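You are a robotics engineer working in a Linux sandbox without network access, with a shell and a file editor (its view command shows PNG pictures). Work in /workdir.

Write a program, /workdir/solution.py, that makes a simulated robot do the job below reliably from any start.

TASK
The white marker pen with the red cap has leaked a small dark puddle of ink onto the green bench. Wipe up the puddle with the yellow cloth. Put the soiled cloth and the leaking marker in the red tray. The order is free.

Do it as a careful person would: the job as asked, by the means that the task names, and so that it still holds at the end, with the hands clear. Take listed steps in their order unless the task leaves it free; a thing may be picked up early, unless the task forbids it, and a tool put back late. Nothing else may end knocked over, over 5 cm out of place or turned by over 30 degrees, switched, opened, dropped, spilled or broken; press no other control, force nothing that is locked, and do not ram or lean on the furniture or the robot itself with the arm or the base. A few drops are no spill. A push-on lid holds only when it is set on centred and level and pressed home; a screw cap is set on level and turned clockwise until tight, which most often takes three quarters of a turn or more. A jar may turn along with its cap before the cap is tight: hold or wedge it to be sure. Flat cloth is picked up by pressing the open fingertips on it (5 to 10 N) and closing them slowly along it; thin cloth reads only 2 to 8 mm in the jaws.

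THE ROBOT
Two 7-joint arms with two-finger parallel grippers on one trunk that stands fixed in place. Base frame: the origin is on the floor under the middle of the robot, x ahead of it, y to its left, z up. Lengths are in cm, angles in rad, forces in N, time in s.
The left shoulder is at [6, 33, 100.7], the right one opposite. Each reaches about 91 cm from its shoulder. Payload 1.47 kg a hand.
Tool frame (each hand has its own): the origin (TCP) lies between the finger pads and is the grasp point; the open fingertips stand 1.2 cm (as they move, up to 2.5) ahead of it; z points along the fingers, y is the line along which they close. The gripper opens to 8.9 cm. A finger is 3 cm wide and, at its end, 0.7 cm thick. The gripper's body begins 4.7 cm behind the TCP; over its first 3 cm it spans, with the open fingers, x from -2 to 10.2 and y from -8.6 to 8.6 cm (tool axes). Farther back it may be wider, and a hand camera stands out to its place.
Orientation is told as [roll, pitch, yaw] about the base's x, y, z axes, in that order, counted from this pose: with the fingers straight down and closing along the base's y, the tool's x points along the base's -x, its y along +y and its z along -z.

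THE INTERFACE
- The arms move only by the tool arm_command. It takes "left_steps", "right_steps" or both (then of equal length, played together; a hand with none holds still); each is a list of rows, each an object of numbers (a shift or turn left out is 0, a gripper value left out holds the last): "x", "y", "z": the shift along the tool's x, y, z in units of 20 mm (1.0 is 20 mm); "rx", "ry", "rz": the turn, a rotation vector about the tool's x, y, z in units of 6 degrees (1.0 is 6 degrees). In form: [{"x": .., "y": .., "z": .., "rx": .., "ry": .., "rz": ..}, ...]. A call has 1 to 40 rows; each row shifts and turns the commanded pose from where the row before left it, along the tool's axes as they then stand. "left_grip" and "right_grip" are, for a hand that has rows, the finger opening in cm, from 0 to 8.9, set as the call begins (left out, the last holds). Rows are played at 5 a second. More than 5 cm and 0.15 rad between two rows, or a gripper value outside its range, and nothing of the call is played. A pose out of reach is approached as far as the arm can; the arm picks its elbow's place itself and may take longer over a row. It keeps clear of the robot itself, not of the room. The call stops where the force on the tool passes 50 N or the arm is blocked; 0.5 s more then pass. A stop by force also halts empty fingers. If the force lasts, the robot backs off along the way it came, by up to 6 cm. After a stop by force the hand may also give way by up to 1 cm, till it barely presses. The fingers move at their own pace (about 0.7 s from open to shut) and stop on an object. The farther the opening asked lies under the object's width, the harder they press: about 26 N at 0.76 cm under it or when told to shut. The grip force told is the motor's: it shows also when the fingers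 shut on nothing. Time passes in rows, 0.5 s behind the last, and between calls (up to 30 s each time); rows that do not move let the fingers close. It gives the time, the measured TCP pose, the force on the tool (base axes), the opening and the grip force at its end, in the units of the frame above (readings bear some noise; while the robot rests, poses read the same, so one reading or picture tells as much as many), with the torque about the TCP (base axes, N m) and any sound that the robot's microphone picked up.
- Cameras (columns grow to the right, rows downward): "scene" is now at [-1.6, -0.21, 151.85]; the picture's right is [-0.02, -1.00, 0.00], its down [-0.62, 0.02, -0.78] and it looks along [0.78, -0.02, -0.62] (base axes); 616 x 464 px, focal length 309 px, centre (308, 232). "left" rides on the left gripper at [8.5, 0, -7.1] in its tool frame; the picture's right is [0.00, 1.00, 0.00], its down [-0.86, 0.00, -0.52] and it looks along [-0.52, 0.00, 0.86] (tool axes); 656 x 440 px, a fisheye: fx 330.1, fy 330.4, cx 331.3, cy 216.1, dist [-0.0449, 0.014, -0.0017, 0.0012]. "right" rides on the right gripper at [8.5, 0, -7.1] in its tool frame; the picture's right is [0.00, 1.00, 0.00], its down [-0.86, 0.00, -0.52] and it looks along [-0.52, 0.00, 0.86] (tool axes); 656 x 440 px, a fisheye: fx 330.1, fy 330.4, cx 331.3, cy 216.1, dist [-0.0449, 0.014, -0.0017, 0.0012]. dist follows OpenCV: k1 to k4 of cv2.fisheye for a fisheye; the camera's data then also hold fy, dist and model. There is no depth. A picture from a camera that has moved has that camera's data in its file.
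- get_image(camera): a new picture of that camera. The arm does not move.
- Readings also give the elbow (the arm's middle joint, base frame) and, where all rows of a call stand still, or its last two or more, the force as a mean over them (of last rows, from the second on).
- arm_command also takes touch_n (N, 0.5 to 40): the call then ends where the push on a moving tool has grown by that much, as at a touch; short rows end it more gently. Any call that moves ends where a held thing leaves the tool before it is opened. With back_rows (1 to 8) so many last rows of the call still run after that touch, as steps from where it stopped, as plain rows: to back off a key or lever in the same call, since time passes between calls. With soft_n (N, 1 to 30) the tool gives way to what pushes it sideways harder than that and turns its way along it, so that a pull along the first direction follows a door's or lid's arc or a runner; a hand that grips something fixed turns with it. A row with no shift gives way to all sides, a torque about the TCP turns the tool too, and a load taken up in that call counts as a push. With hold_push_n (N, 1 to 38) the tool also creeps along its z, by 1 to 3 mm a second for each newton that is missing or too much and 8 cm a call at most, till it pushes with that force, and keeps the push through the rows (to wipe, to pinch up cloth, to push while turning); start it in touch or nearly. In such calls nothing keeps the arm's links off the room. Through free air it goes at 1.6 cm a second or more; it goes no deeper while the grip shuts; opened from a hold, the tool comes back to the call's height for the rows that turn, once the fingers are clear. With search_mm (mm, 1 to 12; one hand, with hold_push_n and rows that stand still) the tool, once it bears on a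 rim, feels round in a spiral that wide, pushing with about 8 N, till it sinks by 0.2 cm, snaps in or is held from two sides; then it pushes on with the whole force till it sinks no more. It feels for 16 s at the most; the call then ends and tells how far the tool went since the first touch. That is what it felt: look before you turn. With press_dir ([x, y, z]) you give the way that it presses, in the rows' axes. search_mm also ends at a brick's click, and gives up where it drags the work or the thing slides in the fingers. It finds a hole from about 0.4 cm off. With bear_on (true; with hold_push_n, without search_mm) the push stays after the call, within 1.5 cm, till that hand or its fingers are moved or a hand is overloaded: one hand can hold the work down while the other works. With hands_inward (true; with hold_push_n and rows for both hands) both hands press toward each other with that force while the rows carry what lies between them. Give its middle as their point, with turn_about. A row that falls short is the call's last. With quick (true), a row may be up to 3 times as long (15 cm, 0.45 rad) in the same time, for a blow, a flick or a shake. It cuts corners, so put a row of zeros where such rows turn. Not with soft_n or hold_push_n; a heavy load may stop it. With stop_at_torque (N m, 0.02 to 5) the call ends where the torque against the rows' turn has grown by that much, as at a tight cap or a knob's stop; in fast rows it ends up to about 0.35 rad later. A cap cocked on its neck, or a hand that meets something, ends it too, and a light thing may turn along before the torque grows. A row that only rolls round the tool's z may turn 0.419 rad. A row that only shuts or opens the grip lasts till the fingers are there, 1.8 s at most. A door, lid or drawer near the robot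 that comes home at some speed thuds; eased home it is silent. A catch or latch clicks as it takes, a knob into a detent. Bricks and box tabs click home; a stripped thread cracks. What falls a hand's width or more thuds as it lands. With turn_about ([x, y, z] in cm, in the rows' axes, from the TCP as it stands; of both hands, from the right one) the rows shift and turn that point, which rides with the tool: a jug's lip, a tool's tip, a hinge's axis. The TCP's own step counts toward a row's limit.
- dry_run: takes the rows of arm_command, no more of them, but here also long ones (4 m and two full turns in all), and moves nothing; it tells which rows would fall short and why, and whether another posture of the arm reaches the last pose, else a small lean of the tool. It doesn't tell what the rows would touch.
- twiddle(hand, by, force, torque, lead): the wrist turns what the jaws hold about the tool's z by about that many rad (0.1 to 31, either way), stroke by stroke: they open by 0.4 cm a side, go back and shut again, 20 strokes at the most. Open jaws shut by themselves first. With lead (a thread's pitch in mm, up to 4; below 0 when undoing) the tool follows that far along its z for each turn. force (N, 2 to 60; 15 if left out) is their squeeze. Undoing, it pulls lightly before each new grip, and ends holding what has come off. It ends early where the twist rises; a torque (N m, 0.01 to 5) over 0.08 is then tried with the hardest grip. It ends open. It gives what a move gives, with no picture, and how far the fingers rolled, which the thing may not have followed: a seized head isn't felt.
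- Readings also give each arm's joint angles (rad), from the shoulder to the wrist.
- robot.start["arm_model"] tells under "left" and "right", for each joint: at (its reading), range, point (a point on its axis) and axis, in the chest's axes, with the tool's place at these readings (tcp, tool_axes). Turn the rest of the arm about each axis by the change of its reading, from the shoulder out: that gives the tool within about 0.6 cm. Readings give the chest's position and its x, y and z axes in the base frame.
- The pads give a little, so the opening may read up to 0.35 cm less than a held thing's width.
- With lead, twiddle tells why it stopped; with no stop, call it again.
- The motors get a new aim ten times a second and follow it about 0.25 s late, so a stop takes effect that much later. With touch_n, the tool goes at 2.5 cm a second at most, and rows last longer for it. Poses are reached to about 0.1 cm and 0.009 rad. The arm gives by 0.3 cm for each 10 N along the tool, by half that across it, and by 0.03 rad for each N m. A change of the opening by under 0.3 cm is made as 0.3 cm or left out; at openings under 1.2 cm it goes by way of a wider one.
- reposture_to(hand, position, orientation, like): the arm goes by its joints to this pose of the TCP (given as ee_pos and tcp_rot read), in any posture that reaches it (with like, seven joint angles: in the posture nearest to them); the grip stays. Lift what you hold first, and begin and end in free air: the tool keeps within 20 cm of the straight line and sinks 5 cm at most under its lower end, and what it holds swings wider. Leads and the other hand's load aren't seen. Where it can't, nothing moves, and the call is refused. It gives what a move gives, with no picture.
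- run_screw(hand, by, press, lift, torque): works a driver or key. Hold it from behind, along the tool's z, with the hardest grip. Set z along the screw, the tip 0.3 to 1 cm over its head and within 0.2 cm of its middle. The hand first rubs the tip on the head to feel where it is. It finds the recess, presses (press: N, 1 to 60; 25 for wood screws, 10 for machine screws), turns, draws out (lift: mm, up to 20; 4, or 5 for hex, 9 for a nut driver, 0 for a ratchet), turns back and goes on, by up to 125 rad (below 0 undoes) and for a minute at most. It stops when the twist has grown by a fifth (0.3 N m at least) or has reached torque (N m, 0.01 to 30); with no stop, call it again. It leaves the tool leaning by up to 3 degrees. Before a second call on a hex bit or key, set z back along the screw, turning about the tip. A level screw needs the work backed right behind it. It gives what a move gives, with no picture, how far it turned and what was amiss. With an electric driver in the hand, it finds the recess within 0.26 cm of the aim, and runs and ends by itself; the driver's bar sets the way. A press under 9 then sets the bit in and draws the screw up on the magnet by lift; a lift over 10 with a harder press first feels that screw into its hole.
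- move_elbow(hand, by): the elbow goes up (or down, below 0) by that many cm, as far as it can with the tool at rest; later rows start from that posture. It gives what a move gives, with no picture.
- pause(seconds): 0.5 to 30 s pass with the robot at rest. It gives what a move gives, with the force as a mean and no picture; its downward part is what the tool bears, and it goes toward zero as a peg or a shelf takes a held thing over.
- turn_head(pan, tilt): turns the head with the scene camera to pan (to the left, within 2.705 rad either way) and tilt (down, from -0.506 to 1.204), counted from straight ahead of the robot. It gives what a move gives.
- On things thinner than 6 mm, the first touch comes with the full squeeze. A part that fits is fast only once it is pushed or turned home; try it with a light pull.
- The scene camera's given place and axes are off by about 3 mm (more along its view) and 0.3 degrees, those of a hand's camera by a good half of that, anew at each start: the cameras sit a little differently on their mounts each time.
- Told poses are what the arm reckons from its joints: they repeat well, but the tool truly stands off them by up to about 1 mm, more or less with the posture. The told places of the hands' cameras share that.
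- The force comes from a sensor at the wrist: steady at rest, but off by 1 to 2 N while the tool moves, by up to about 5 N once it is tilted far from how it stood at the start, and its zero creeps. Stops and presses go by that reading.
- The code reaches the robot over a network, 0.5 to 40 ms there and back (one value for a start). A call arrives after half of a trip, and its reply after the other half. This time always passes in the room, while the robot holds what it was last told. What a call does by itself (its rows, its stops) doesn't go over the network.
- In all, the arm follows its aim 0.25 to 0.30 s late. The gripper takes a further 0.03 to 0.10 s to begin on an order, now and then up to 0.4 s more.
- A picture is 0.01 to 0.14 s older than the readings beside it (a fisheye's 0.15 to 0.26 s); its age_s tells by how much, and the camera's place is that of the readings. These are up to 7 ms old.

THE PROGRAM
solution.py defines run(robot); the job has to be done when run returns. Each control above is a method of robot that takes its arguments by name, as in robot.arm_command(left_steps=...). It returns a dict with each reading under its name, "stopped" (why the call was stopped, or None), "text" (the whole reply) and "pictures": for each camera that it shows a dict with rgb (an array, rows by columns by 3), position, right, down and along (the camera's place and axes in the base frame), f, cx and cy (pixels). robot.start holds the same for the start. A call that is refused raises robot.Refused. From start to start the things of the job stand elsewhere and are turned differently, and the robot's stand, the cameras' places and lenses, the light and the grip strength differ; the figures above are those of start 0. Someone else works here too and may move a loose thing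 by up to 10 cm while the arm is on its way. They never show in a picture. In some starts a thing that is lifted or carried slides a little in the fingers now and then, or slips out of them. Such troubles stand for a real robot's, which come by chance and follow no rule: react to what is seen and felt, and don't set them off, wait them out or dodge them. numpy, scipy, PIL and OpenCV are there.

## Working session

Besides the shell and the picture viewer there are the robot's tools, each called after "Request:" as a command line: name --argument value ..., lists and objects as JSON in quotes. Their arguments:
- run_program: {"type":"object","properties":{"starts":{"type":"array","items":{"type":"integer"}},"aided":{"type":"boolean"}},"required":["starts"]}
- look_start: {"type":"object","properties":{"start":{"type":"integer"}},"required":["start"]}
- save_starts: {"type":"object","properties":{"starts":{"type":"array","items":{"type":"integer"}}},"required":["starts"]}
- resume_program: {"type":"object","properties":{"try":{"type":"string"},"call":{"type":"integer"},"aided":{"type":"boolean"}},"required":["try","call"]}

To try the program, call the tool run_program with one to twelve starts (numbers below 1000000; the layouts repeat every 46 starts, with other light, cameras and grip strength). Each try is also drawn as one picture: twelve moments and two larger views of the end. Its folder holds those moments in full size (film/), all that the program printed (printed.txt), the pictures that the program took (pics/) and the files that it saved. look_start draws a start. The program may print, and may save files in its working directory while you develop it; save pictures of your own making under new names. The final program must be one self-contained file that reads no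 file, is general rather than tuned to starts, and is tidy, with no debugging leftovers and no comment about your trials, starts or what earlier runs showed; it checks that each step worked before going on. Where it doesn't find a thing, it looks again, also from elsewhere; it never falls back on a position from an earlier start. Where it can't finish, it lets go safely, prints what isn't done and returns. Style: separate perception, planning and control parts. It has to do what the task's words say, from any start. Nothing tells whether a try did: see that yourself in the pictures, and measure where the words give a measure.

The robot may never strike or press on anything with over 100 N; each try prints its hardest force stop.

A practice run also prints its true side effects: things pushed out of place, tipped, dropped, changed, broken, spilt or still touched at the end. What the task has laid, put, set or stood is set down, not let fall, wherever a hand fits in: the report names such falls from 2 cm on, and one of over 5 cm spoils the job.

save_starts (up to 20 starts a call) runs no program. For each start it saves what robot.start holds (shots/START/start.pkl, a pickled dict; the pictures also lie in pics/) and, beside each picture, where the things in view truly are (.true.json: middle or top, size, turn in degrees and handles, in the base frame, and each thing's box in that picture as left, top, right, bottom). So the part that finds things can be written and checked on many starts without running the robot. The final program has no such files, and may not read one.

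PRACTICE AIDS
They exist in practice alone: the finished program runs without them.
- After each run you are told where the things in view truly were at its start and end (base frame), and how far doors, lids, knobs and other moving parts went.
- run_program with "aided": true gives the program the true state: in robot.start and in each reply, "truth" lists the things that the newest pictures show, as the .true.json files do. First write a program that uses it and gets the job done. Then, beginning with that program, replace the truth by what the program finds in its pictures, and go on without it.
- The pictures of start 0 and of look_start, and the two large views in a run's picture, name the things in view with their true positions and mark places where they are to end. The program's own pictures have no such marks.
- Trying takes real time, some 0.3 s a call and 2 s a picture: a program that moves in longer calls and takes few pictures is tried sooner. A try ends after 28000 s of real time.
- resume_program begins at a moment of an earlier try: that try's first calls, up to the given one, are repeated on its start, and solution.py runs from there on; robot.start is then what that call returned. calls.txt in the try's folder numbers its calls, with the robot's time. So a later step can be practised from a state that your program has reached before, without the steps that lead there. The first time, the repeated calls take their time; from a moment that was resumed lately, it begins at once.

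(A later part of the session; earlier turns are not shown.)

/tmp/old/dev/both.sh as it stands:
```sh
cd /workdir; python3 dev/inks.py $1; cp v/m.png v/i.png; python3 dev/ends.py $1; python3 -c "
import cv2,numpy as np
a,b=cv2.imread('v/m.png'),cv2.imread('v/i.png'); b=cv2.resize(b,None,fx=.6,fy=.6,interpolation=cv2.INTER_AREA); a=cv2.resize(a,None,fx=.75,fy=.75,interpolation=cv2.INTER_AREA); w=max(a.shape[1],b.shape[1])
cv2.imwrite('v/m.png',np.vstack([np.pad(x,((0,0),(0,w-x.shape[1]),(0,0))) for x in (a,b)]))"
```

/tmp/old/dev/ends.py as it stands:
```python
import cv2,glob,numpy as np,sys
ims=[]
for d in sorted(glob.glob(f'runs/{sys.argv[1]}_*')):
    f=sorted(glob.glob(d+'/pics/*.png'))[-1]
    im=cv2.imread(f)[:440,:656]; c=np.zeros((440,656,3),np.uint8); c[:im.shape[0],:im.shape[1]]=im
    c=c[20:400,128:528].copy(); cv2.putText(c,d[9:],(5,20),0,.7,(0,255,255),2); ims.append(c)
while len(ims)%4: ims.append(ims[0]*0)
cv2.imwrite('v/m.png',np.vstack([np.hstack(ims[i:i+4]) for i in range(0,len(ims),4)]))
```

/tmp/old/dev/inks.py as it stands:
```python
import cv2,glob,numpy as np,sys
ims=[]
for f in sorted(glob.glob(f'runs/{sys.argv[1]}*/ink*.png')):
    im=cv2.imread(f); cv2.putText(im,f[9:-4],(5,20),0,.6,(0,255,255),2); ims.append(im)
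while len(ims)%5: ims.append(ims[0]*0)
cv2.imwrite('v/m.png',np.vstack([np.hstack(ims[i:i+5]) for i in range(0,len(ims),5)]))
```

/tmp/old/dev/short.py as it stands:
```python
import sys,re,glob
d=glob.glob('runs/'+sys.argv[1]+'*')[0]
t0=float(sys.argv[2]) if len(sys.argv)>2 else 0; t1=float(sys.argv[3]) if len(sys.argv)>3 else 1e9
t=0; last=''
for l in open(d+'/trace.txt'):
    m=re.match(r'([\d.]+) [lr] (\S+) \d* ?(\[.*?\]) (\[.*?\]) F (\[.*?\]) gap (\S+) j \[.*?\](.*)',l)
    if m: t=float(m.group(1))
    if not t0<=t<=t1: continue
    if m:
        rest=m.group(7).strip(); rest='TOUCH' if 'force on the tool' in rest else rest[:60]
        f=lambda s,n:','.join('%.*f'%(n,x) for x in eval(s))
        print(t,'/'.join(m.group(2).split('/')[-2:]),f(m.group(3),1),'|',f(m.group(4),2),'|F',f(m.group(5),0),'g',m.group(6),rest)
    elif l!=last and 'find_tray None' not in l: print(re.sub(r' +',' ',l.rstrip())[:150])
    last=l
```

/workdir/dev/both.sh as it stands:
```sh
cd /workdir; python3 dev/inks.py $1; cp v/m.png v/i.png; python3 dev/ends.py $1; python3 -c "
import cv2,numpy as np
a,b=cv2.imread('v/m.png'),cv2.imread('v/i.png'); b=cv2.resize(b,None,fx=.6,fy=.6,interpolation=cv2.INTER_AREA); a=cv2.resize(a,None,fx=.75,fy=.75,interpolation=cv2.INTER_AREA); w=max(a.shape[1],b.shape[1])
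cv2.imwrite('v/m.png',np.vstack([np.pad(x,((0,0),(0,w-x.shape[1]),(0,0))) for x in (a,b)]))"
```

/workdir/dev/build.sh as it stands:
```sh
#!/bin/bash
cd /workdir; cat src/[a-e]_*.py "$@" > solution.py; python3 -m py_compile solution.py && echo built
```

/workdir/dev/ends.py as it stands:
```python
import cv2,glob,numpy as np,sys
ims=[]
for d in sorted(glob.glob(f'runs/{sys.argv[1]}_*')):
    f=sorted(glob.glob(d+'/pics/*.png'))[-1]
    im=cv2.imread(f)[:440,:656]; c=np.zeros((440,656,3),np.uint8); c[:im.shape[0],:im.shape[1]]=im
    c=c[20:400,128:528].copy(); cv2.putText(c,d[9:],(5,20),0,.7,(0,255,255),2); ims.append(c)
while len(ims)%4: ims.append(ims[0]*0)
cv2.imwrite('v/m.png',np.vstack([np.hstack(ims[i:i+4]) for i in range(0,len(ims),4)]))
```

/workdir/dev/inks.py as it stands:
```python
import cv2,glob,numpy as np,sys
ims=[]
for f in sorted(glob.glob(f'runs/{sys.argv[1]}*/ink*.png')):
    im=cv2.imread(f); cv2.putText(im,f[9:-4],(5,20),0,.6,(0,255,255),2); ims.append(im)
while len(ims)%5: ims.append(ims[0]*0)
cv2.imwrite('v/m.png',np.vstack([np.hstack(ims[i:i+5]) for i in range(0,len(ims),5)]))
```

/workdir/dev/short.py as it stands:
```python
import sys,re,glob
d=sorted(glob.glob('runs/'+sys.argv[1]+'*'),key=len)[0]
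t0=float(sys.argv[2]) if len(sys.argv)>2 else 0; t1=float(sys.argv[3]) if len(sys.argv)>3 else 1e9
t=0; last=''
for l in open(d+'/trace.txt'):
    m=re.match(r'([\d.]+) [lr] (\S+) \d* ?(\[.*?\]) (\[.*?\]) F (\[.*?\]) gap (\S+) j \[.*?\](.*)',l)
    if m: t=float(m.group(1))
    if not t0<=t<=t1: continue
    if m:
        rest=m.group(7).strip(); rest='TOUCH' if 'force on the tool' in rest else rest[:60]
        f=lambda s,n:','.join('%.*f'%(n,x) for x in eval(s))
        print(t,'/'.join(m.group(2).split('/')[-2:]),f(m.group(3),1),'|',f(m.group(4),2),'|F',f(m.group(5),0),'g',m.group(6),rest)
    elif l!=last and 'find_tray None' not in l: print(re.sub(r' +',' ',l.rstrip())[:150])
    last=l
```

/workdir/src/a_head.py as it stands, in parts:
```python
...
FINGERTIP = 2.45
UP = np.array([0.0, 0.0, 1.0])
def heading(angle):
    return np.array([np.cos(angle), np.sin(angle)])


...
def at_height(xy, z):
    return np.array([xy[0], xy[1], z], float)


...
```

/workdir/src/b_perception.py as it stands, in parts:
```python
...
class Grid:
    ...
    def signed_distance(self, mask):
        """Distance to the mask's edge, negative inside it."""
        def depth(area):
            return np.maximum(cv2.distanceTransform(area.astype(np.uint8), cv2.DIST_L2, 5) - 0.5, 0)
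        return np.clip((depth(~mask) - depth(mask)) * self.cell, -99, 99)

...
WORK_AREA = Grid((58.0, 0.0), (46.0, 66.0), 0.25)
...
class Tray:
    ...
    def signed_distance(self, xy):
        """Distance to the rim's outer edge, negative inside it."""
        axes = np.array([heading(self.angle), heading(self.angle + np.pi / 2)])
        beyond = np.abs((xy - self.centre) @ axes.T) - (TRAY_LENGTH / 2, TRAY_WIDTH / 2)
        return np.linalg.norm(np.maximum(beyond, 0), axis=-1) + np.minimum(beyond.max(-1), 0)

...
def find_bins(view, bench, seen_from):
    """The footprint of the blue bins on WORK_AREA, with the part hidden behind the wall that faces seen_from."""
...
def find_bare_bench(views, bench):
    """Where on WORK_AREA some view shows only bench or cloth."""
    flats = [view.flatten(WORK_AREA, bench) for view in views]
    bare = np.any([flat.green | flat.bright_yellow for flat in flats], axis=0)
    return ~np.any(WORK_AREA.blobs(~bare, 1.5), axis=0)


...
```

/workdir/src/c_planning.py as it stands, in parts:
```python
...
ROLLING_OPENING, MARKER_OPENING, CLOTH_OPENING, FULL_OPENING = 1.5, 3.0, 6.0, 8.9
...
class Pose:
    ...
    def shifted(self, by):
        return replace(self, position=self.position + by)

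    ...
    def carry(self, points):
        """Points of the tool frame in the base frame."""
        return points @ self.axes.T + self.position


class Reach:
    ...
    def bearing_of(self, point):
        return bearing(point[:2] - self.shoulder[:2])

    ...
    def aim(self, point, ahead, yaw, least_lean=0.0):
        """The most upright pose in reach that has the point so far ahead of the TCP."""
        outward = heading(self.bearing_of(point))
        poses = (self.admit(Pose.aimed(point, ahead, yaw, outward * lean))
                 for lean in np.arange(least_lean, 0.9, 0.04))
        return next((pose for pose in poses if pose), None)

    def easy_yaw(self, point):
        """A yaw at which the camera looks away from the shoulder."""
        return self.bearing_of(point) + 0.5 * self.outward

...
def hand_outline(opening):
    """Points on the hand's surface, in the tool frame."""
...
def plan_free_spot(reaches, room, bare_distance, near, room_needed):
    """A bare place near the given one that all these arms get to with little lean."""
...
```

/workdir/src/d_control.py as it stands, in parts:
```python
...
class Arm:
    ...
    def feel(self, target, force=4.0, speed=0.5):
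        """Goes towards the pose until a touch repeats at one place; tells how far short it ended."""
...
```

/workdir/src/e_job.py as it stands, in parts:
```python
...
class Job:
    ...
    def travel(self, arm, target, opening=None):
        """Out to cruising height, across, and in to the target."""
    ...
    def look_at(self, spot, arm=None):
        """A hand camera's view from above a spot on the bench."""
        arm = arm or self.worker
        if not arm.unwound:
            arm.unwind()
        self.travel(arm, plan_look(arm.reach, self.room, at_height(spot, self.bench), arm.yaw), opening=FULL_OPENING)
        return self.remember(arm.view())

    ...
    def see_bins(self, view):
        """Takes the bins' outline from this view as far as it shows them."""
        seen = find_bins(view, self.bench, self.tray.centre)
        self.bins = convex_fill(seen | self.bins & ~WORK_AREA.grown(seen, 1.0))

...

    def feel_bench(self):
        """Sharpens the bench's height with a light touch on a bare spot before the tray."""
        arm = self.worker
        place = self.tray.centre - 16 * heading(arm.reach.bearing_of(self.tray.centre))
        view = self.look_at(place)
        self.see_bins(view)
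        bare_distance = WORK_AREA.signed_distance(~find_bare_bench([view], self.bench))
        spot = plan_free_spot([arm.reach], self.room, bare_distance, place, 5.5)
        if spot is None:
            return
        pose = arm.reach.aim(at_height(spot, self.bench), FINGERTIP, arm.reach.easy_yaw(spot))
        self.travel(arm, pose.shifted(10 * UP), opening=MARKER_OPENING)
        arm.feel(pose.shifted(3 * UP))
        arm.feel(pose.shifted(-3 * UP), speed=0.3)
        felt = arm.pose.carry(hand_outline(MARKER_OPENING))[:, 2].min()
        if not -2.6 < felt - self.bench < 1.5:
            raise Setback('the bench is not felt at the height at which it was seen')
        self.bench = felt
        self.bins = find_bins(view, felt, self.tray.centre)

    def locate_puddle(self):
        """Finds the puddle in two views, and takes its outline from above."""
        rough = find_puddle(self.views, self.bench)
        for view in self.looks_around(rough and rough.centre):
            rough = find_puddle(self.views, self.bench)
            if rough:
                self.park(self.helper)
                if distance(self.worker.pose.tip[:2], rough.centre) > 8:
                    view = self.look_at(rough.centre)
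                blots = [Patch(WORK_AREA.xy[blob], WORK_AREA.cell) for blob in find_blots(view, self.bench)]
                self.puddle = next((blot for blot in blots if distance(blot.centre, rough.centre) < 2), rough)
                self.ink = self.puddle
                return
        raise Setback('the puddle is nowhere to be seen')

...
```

```bash
cd /workdir; bash dev/both.sh 041
```

```text
(no output)
```

View /workdir/v/m.png

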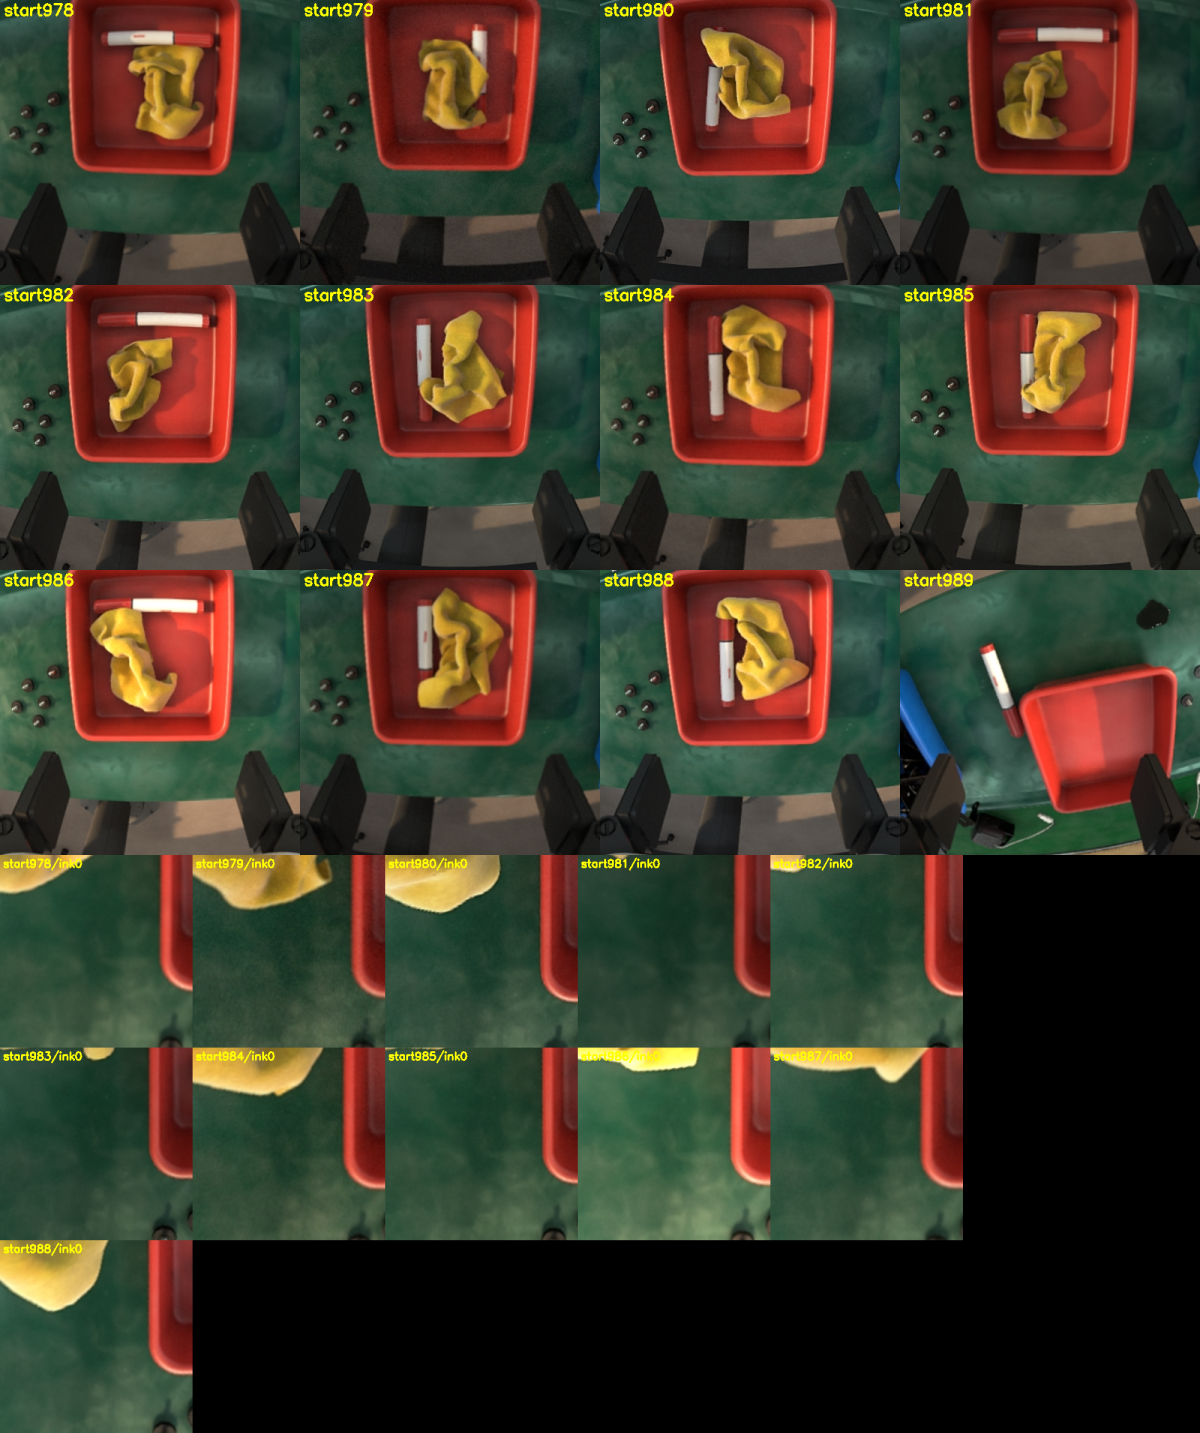

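```bash
cd /workdir; python3 dev/short.py 041_start989 | head -60; ls runs/041_start989 runs/041_start989/pics | head -50; time python3 dev/tstart.py
```

```text
 > find_bench_height 74.5
 > find_tray [ 81.96 -12.68] 1.0
4.7 travel/move 26.0,61.1,108.8 | 0.00,0.01,1.45 |F 0,-0,0 g 8.88 
6.4 r reposture_to [50.07, -25.02, 108.7] [-0.002, 0.002, -0.318] [0.307, -0.103, -0.119, 1.81, -0.014, 1.436, -2.634] None
8.4 travel/move 66.5,-16.8,98.6 | -0.00,0.00,-0.33 |F 0,0,1 g 8.88 
 > plan_free_spot [ 64.5 -16.5]
10.1 travel/move 64.5,-16.5,95.4 | 0.00,-0.01,-0.23 |F -0,0,0 g 2.95 
11.2 travel/move 64.4,-16.4,87.0 | -0.00,0.00,-0.22 |F 0,0,1 g 2.95 
14.8 feel_bench/feel 64.6,-16.5,79.9 | -0.00,0.00,-0.23 |F -0,0,0 g 2.95 
16.7 feel_bench/feel 64.6,-16.5,78.5 | 0.00,0.00,-0.23 |F -0,0,1 g 2.95 TOUCH
17.8 feel_bench/feel 64.6,-16.5,78.5 | -0.00,0.00,-0.23 |F -1,-0,1 g 2.95 TOUCH
!! survey: the bench is not felt at the height at which it was seen
20.8 free_hands 64.6,-16.5,95.5 | 0.00,0.00,-0.23 |F -0,0,-0 g 2.95 
 > find_bench_height 74.5
 > find_tray [ 81.96 -12.68] 1.0
22.8 travel/move 66.5,-16.8,98.5 | 0.00,-0.00,-0.23 |F -0,0,-0 g 8.83 
 > plan_free_spot [ 64.5 -16.5]
24.0 travel/move 64.4,-16.5,95.4 | 0.00,-0.00,-0.23 |F 0,0,-0 g 3.0 
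25.3 travel/move 64.5,-16.5,87.0 | -0.00,0.00,-0.23 |F -0,0,-0 g 3.0 
28.9 feel_bench/feel 64.6,-16.5,80.0 | -0.00,0.00,-0.22 |F -0,0,0 g 3.0 
30.8 feel_bench/feel 64.6,-16.5,78.5 | -0.00,0.00,-0.22 |F -1,0,1 g 3.0 TOUCH
31.9 feel_bench/feel 64.6,-16.5,78.5 | -0.00,0.00,-0.22 |F -1,0,1 g 3.0 TOUCH
!! survey: the bench is not felt at the height at which it was seen
34.9 free_hands 64.5,-16.6,95.6 | 0.00,0.00,-0.23 |F -0,-0,-0 g 3.04 
 > find_bench_height 74.5
 > find_tray [ 81.96 -12.68] 1.0
36.9 travel/move 66.5,-16.8,98.4 | 0.00,0.00,-0.23 |F -0,0,0 g 8.88 
 > plan_free_spot [ 64.5 -16.5]
38.5 travel/move 64.5,-16.5,95.6 | 0.00,0.00,-0.23 |F -0,0,0 g 2.95 
39.9 travel/move 64.5,-16.6,86.9 | 0.00,-0.00,-0.22 |F -0,0,0 g 2.95 
43.3 feel_bench/feel 64.5,-16.6,79.9 | 0.00,0.00,-0.23 |F 0,0,0 g 2.95 
45.2 feel_bench/feel 64.5,-16.5,78.5 | 0.00,0.00,-0.23 |F -0,0,1 g 3.0 TOUCH
46.3 feel_bench/feel 64.5,-16.5,78.5 | 0.00,0.00,-0.23 |F -0,0,1 g 3.0 TOUCH
!! survey: the bench is not felt at the height at which it was seen
49.3 free_hands 64.5,-16.4,95.5 | -0.00,0.01,-0.23 |F -0,0,-0 g 2.95 
 > find_bench_height 74.5
 > find_tray [ 81.96 -12.68] 1.0
51.4 travel/move 66.5,-16.9,98.5 | 0.00,-0.00,-0.23 |F -0,1,-0 g 8.83 
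 > plan_free_spot [ 64.5 -16.5]
53.0 travel/move 64.5,-16.4,95.5 | -0.00,-0.00,-0.23 |F -0,0,0 g 3.0 
54.2 travel/move 64.6,-16.5,87.0 | -0.00,0.00,-0.22 |F -1,0,0 g 3.0 
57.8 feel_bench/feel 64.5,-16.5,79.9 | 0.01,0.00,-0.23 |F -0,0,0 g 3.0 
59.7 feel_bench/feel 64.5,-16.5,78.5 | 0.00,0.00,-0.23 |F -0,0,1 g 3.04 TOUCH
60.8 feel_bench/feel 64.5,-16.5,78.5 | 0.00,0.00,-0.23 |F -1,0,1 g 3.04 TOUCH
!! survey: the bench is not felt at the height at which it was seen
63.8 free_hands 64.4,-16.5,95.6 | -0.00,-0.00,-0.23 |F 0,0,0 g 3.0 
 > find_bench_height 74.5
 > find_tray [ 81.96 -12.68] 1.0
66.5 travel/move 66.6,-16.8,98.4 | 0.01,0.00,-0.23 |F -0,0,0 g 8.88 
 > plan_free_spot [ 64.5 -16.5]
68.2 travel/move 64.5,-16.5,95.6 | -0.00,-0.00,-0.22 |F -0,0,0 g 2.95 
69.5 travel/move 64.5,-16.5,86.9 | 0.01,0.00,-0.23 |F 0,0,-0 g 2.95 
72.9 feel_bench/feel 64.5,-16.5,79.9 | -0.00,0.00,-0.22 |F 0,0,1 g 2.95 
75.0 feel_bench/feel 64.5,-16.4,78.5 | -0.00,0.00,-0.22 |F -0,-1,1 g 2.95 TOUCH
76.1 feel_bench/feel 64.5,-16.4,78.5 | -0.00,0.00,-0.22 |F -0,-1,1 g 2.95 TOUCH
!! survey: the bench is not felt at the height at which it was seen
79.1 free_hands 64.5,-16.4,95.5 | -0.00,0.00,-0.22 |F -0,-0,0 g 2.95 
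 > find_bench_height 74.5
 > find_tray [ 81.96 -12.68] 1.0
81.6 travel/move 66.5,-16.9,98.5 | 0.00,0.00,-0.23 |F 0,1,-0 g 8.88 
runs/041_start989:
calls.txt
film
film.png
pics
printed.txt
solution.py
trace.txt

runs/041_start989/pics:
000_left.json
000_left.png
000_right.json
000_right.png
000_scene.json
000_scene.png
005_right.json
005_right.png
015_right.json
015_right.png
025_right.json
025_right.png
036_right.json
036_right.png
046_right.json
046_right.png
057_right.json
057_right.png
067_right.json
067_right.png
078_right.json
078_right.png
26 ['marker scene [ 67.  -38.6]']
151 ['bench 77.25']
46014 ['bench 77.25']
marker views [  0   0  32 182] cloth views [  0   0   0 214] puddle 164 214
bench (array([75.  , 75.25, 75.5 , 75.75, 76.  , 76.25, 76.5 , 76.75, 77.  ,
       77.25]), array([ 1,  3,  7, 36, 39, 50, 30, 36, 10,  2]))
real	2m44.650s
user	5m8.654s
sys	0m9.695s
```

```bash
cd /workdir; cat dev/ed.py; python3 - <<'E'
import re
p='src/e_job.py'; s=open(p).read()
a=s.index("    def feel_bench(self):"); b=s.index("    def locate_puddle(self):")
s=s[:a]+'''    def feel_bench(self):
        """Sharpens the bench's height with a light touch that agrees with what was seen, or with another touch."""
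        arm = self.worker
        place = self.tray.centre - 16 * heading(arm.reach.bearing_of(self.tray.centre))
        view = self.look_at(place)
        self.see_bins(view)
        taken = ~find_bare_bench([view], self.bench)
        heights = [self.bench]
        for _ in range(3):
            spot = plan_free_spot([arm.reach], self.room, WORK_AREA.signed_distance(taken), place, 5.5)
            felt = None if spot is None else self.touch(spot)
            if felt is None:
                return
            if min(abs(felt - height) for height in heights) < 1.2:
                self.bench = felt
                self.bins = find_bins(view, felt, self.tray.centre)
                return
            heights.append(felt)
            taken |= np.linalg.norm(WORK_AREA.xy - spot, axis=-1) < 1.0

    def touch(self, spot):
        """The height at which the fingertips meet something there, if they do."""
        arm = self.worker
        pose = arm.reach.aim(at_height(spot, self.bench), FINGERTIP, arm.reach.easy_yaw(spot))
        self.travel(arm, pose.shifted(10 * UP), opening=MARKER_OPENING)
        arm.feel(pose.shifted(3 * UP))
        if arm.feel(pose.shifted(-4 * UP), speed=0.3) < 0.6:
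            return None
        return arm.pose.carry(hand_outline(MARKER_OPENING))[:, 2].min()

'''+s[b:]
open(p,'w').write(s)
E
dev/build.sh dev/trace.py; cat dev/trace.py | head -70
```

```text
def edit(path, pairs):
    s=open(path).read()
    for a,b,new in pairs:
        i=s.index(a); j=s.index(b,i+1) if b else len(s)
        s=s[:i]+new+s[j:]
    open(path,'w').write(s)
def rep(path,*pairs):
    s=open(path).read()
    for a,b in pairs:
        assert s.count(a)==1,(a,s.count(a))
        s=s.replace(a,b)
    open(path,'w').write(s)
built


# ---- dev trace
import traceback as _tb
_log=open('trace.txt','w')
def _p(*a): print(*a,file=_log,flush=True)
_cmd=Rig.command
def _command(self,**a):
    r=_cmd(self,**a); l=self.readings
    h='left' if 'left_steps' in a else 'right'
    st=[f.name for f in _tb.extract_stack() if f.name not in('_command','play','run','persist','<module>','_run_code','_run_module_as_main')][-3:]
    extra=[x for x in l['text'].split('\n') if any(w in x for w in ('short','sound','heard','thud','reach'))]
    _p(l['time_s'],h[0],'/'.join(st),len(a[h+'_steps']),l[h+'_ee_pos'],l[h+'_tcp_rot'],'F',l[h+'_force'],'gap',l[h+'_finger_gap'],'j',[round(x,1) for x in l[h+'_joint angles']],(r or '')[:75],' '.join(extra)[:200])
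    return r
Rig.command=_command
_print=print
def print(*a,**k):
    _print(*a,**k)
    if 'file' not in k: _p('!!',*a)
def _wrap(name,fmt):
    f=globals()[name]
    def g(*a,**k):
        r=f(*a,**k); _p('   >',name,'None' if r is None else fmt(r)); return r
    globals()[name]=g
_P=lambda p:f'{p.position.round(2)} yaw {np.degrees(p.yaw):.0f} lean {np.degrees(p.lean).round(0)}'
for n in ('plan_marker_placing','plan_pinch','plan_run_up','plan_drawing_out','plan_dragging','plan_cloth_placing'): _wrap(n,_P)
for n in ('find_tray','find_marker'): _wrap(n,lambda m:f'{m.centre.round(2)} {np.degrees(m.angle):.1f}')
for n in ('find_cloth','find_puddle','find_ink'): _wrap(n,lambda m:f'{m.centre.round(2) if m.area else None} area {m.area:.3f}')
for n in ('find_bench_height','plan_free_spot','find_marker_shift'): _wrap(n,str)
for n in ('plan_marker_grasp','plan_rolling'): _wrap(n,lambda a:_P(a.pose)+f' stroke {a.stroke}')
_wrap('plan_tray_push',lambda r:[_P(p) for p in r])
_wrap('plan_low_route',lambda r:[p.position.round(1) for p in r])
_call=Rig.call
def _c(self,control,**a):
    r=_call(self,control,**a)
    if control!='arm_command': l=self.readings; h=a['hand']; _p(l['time_s'],h[0],control,l[h+'_ee_pos'],l[h+'_tcp_rot'],l[h+'_joint angles'],r)
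    return r
Rig.call=_c
_fi=find_ink
def find_ink(view,bench,puddle):
    g=Grid(puddle.centre,8.0,0.05); col,row=view.project(np.dstack([g.xy,np.full(g.shape,bench)]))
    import os
    n=len([f for f in os.listdir('.') if f.startswith('ink')])
    cv2.imwrite(f'ink{n}.png',cv2.remap(np.ascontiguousarray(view.camera['rgb']),col,row,cv2.INTER_CUBIC)[:,:,::-1])
    return _fi(view,bench,puddle)
```

Request:
run_program --starts '[989,1036,1037,1038,1039,1040,1041,1042,1043,1044,1045,1013]'

```text
start 989: the program ran to its end; ended at 188 s after 98 calls; force stops 0; side effects: none; picture: runs/042_start989/film.png
truly, at the start (base frame, cm): cleaning cloth middle [66.8, 24.8, 76.1], its own corners [[56.7, 32.8, 76.1], [58.7, 15.2, 76.1], [76.3, 17.0, 76.1], [74.4, 34.6, 76.1]], 100% lying open; reject tray middle [80.0, -12.0, 78.7], turned 0.0 degrees; marker pen middle [70.2, -24.1, 76.9], turned 2.0 degrees
truly, at the end (base frame, cm): 
stow_marker: the hand met something on its way to the marker
done

start 1036: the program ran to its end; ended at 160 s after 79 calls; force stops 0; side effects: none; picture: runs/042_start1036/film.png
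truly, at the start (base frame, cm): cleaning cloth middle [66.8, 19.8, 76.1], its own corners [[56.7, 27.8, 76.1], [58.7, 10.2, 76.1], [76.3, 12.0, 76.1], [74.4, 29.6, 76.1]], 100% lying open; reject tray middle [80.0, -17.0, 78.7], turned 0.0 degrees; marker pen middle [61.2, -30.6, 76.9], turned -10.0 degrees
truly, at the end (base frame, cm): 
done

start 1037: the program ran to its end; ended at 161 s after 90 calls; force stops 0; side effects: none; picture: runs/042_start1037/film.png
truly, at the start (base frame, cm): cleaning cloth middle [61.8, 19.8, 76.1], its own corners [[51.7, 27.8, 76.1], [53.7, 10.2, 76.1], [71.3, 12.0, 76.1], [69.4, 29.6, 76.1]], 100% lying open; reject tray middle [75.0, -17.0, 78.7], turned 0.0 degrees; marker pen middle [56.2, -29.3, 76.9], turned 59.0 degrees; lamp bracket middle [63.2, -48.1, 90.0], turned 85.0 degrees; lamp bracket middle [60.4, -49.9, 89.6], turned 83.0 degrees; lamp bracket middle [62.2, -45.6, 84.6], turned 112.0 degrees; lamp bracket middle [64.6, -45.7, 87.4], turned -99.0 degrees; thumb screw middle [64.8, 0.5, 76.8], turned -10.0 degrees; lamp bracket middle [60.5, -48.9, 84.1], turned -45.0 degrees; lamp bracket middle [60.6, -46.2, 83.1], turned -26.0 degrees; thumb screw middle [67.2, 4.2, 76.8], turned 170.0 degrees; lamp bracket middle [65.8, -46.9, 84.1], turned 6.0 degrees; lamp bracket middle [61.5, -53.4, 86.0], turned -24.0 degrees; thumb screw middle [67.8, -1.0, 76.8], turned 60.0 degrees; lamp bracket middle [60.4, -53.8, 85.3], turned -117.0 degrees
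truly, at the end (base frame, cm): 
stow_marker: the right hand missed the marker
done

start 1038: the program ran to its end; ended at 158 s after 89 calls; force stops 0; side effects: none; picture: runs/042_start1038/film.png
truly, at the start (base frame, cm): 
truly, at the end (base frame, cm): 
stow_marker: the hand met something on its way to the marker
done

start 1039: the program ran to its end; ended at 139 s after 77 calls; force stops 0; side effects: none; picture: runs/042_start1039/film.png
truly, at the start (base frame, cm): 
truly, at the end (base frame, cm): 
done

start 1040: the program ran to its end; ended at 140 s after 77 calls; force stops 0; side effects: none; picture: runs/042_start1040/film.png
truly, at the start (base frame, cm): cleaning cloth middle [61.8, 19.8, 76.1], its own corners [[51.7, 27.8, 76.1], [53.7, 10.2, 76.1], [71.3, 12.0, 76.1], [69.4, 29.6, 76.1]], 100% lying open; reject tray middle [75.0, -17.0, 78.7], turned 0.0 degrees; marker pen middle [64.2, -33.1, 76.9], turned -143.0 degrees
truly, at the end (base frame, cm): 
done

start 1041: the program ran to its end; ended at 159 s after 90 calls; force stops 0; side effects: none; picture: runs/042_start1041/film.png
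truly, at the start (base frame, cm): cleaning cloth middle [61.8, 19.8, 76.1], its own corners [[51.7, 27.8, 76.1], [53.7, 10.2, 76.1], [71.3, 12.0, 76.1], [69.4, 29.6, 76.1]], 100% lying open; reject tray middle [75.0, -17.0, 78.7], turned 0.0 degrees; marker pen middle [53.4, -26.3, 76.9], turned -92.0 degrees; thumb screw middle [64.8, 0.5, 76.8], turned -10.0 degrees; thumb screw middle [67.2, 4.2, 76.8], turned 170.0 degrees
truly, at the end (base frame, cm): 
stow_marker: the right hand missed the marker
done

start 1042: the program ran to its end; ended at 136 s after 78 calls; force stops 0; side effects: none; picture: runs/042_start1042/film.png
truly, at the start (base frame, cm): 
truly, at the end (base frame, cm): 
done

start 1043: the program ran to its end; ended at 168 s after 94 calls; force stops 0; side effects: none; picture: runs/042_start1043/film.png
truly, at the start (base frame, cm): cleaning cloth middle [61.8, 14.8, 76.1], its own corners [[51.7, 22.8, 76.1], [53.7, 5.2, 76.1], [71.3, 7.0, 76.1], [69.4, 24.6, 76.1]], 100% lying open; reject tray middle [75.0, -22.0, 78.7], turned 0.0 degrees; marker pen middle [64.7, -39.6, 76.9], turned 172.0 degrees; lamp bracket middle [60.4, -54.9, 89.6], turned 83.0 degrees; lamp bracket middle [63.2, -53.1, 90.0], turned 85.0 degrees; lamp bracket middle [62.2, -50.6, 84.6], turned 112.0 degrees; lamp bracket middle [64.6, -50.7, 87.4], turned -99.0 degrees; lamp bracket middle [60.6, -51.2, 83.1], turned -26.0 degrees; lamp bracket middle [60.5, -53.9, 84.1], turned -45.0 degrees; lamp bracket middle [61.5, -58.4, 86.0], turned -24.0 degrees; lamp bracket middle [65.8, -51.9, 84.1], turned 6.0 degrees
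truly, at the end (base frame, cm): 
done

start 1044: the program ran to its end; ended at 200 s after 102 calls; force stops 0; side effects: none; picture: runs/042_start1044/film.png
truly, at the start (base frame, cm): cleaning cloth middle [31.8, 29.8, 76.1], its own corners [[21.7, 37.8, 76.1], [23.7, 20.2, 76.1], [41.3, 22.0, 76.1], [39.4, 39.6, 76.1]], 100% lying open; reject tray middle [45.0, -7.0, 78.7], turned 0.0 degrees; marker pen middle [36.4, -24.0, 76.9], turned -4.0 degrees; lamp bracket middle [43.9, -35.8, 88.7], turned -76.0 degrees; lamp bracket middle [42.6, -33.4, 87.5], turned -123.0 degrees; lamp bracket middle [34.6, -35.7, 87.4], turned -99.0 degrees; lamp bracket middle [33.2, -38.1, 90.0], turned 85.0 degrees; lamp bracket middle [32.2, -35.6, 84.6], turned 112.0 degrees; lamp bracket middle [42.8, -35.8, 84.3], turned -1.0 degrees; lamp bracket middle [43.8, -39.6, 86.5], turned -162.0 degrees; lamp bracket middle [44.7, -39.2, 84.7], turned 172.0 degrees; lamp bracket middle [35.8, -36.9, 84.1], turned 6.0 degrees; lamp bracket middle [50.7, -36.2, 86.6], turned -56.0 degrees; lamp bracket middle [41.2, -38.8, 86.2], turned -70.0 degrees; lamp bracket middle [50.6, -32.1, 80.8], turned 18.0 degrees; lamp bracket middle [37.5, -34.6, 81.4], turned 176.0 degrees
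truly, at the end (base frame, cm): 
truly, parts that move: belt power switch turns from 0 (shut) to 90 (open) degrees: 0 at the start, 0 to 0 on the way, 0 at the end; belt start button slides from 0 (shut) to 4 (open) mm: -0 at the start, -0 to -0 on the way, -0 at the end; belt stop button slides from 0 (shut) to 4 (open) mm: -0 at the start, -0 to -0 on the way, -0 at the end; belt speed dial turns from -45 (shut) to 45 (open) degrees: 0 at the start, 0 to 0 on the way, 0 at the end
done

start 1045: the program ran to its end; ended at 141 s after 77 calls; force stops 0; side effects: none; picture: runs/042_start1045/film.png
truly, at the start (base frame, cm): cleaning cloth middle [61.8, 19.8, 76.1], its own corners [[51.7, 27.8, 76.1], [53.7, 10.2, 76.1], [71.3, 12.0, 76.1], [69.4, 29.6, 76.1]], 100% lying open; reject tray middle [75.0, -17.0, 78.7], turned 0.0 degrees; marker pen middle [52.8, -24.2, 76.9], turned 89.0 degrees; lamp bracket middle [62.2, -45.6, 84.6], turned 112.0 degrees; lamp bracket middle [60.4, -49.9, 89.6], turned 83.0 degrees; lamp bracket middle [63.2, -48.1, 90.0], turned 85.0 degrees; lamp bracket middle [60.6, -46.2, 83.1], turned -26.0 degrees; lamp bracket middle [64.6, -45.7, 87.4], turned -99.0 degrees; lamp bracket middle [60.5, -48.9, 84.1], turned -45.0 degrees; lamp bracket middle [65.8, -46.9, 84.1], turned 6.0 degrees; lamp bracket middle [61.5, -53.4, 86.0], turned -24.0 degrees; lamp bracket middle [67.5, -44.6, 81.4], turned 176.0 degrees; lamp bracket middle [63.3, -46.5, 79.9], turned 26.0 degrees; lamp bracket middle [60.4, -53.8, 85.3], turned -117.0 degrees; lamp bracket middle [72.6, -43.4, 87.5], turned -123.0 degrees; lamp bracket middle [62.1, -48.1, 77.8], turned -88.0 degrees
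truly, at the end (base frame, cm): 
done

start 1013: the program ran to its end; ended at 158 s after 97 calls; force stops 0; side effects: none; picture: runs/042_start1013/film.png
truly, at the start (base frame, cm): cleaning cloth middle [56.8, 19.8, 76.1], its own corners [[46.7, 27.8, 76.1], [48.7, 10.2, 76.1], [66.3, 12.0, 76.1], [64.4, 29.6, 76.1]], 100% lying open; reject tray middle [70.0, -17.0, 78.7], turned 0.0 degrees; marker pen middle [64.4, -34.5, 76.9], turned -173.0 degrees; lamp bracket middle [58.2, -48.1, 90.0], turned 85.0 degrees; lamp bracket middle [57.2, -45.6, 84.6], turned 112.0 degrees; lamp bracket middle [59.6, -45.7, 87.4], turned -99.0 degrees; lamp bracket middle [55.4, -49.9, 89.6], turned 83.0 degrees; lamp bracket middle [55.6, -46.2, 83.1], turned -26.0 degrees; lamp bracket middle [55.5, -48.9, 84.1], turned -45.0 degrees; lamp bracket middle [60.8, -46.9, 84.1], turned 6.0 degrees; thumb screw middle [59.8, 0.5, 76.8], turned -10.0 degrees; lamp bracket middle [67.6, -43.4, 87.5], turned -123.0 degrees; lamp bracket middle [62.5, -44.6, 81.4], turned 176.0 degrees; thumb screw middle [62.2, 4.2, 76.8], turned 170.0 degrees; lamp bracket middle [56.5, -53.4, 86.0], turned -24.0 degrees; lamp bracket middle [58.3, -46.5, 79.9], turned 26.0 degrees
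truly, at the end (base frame, cm): 
done
```

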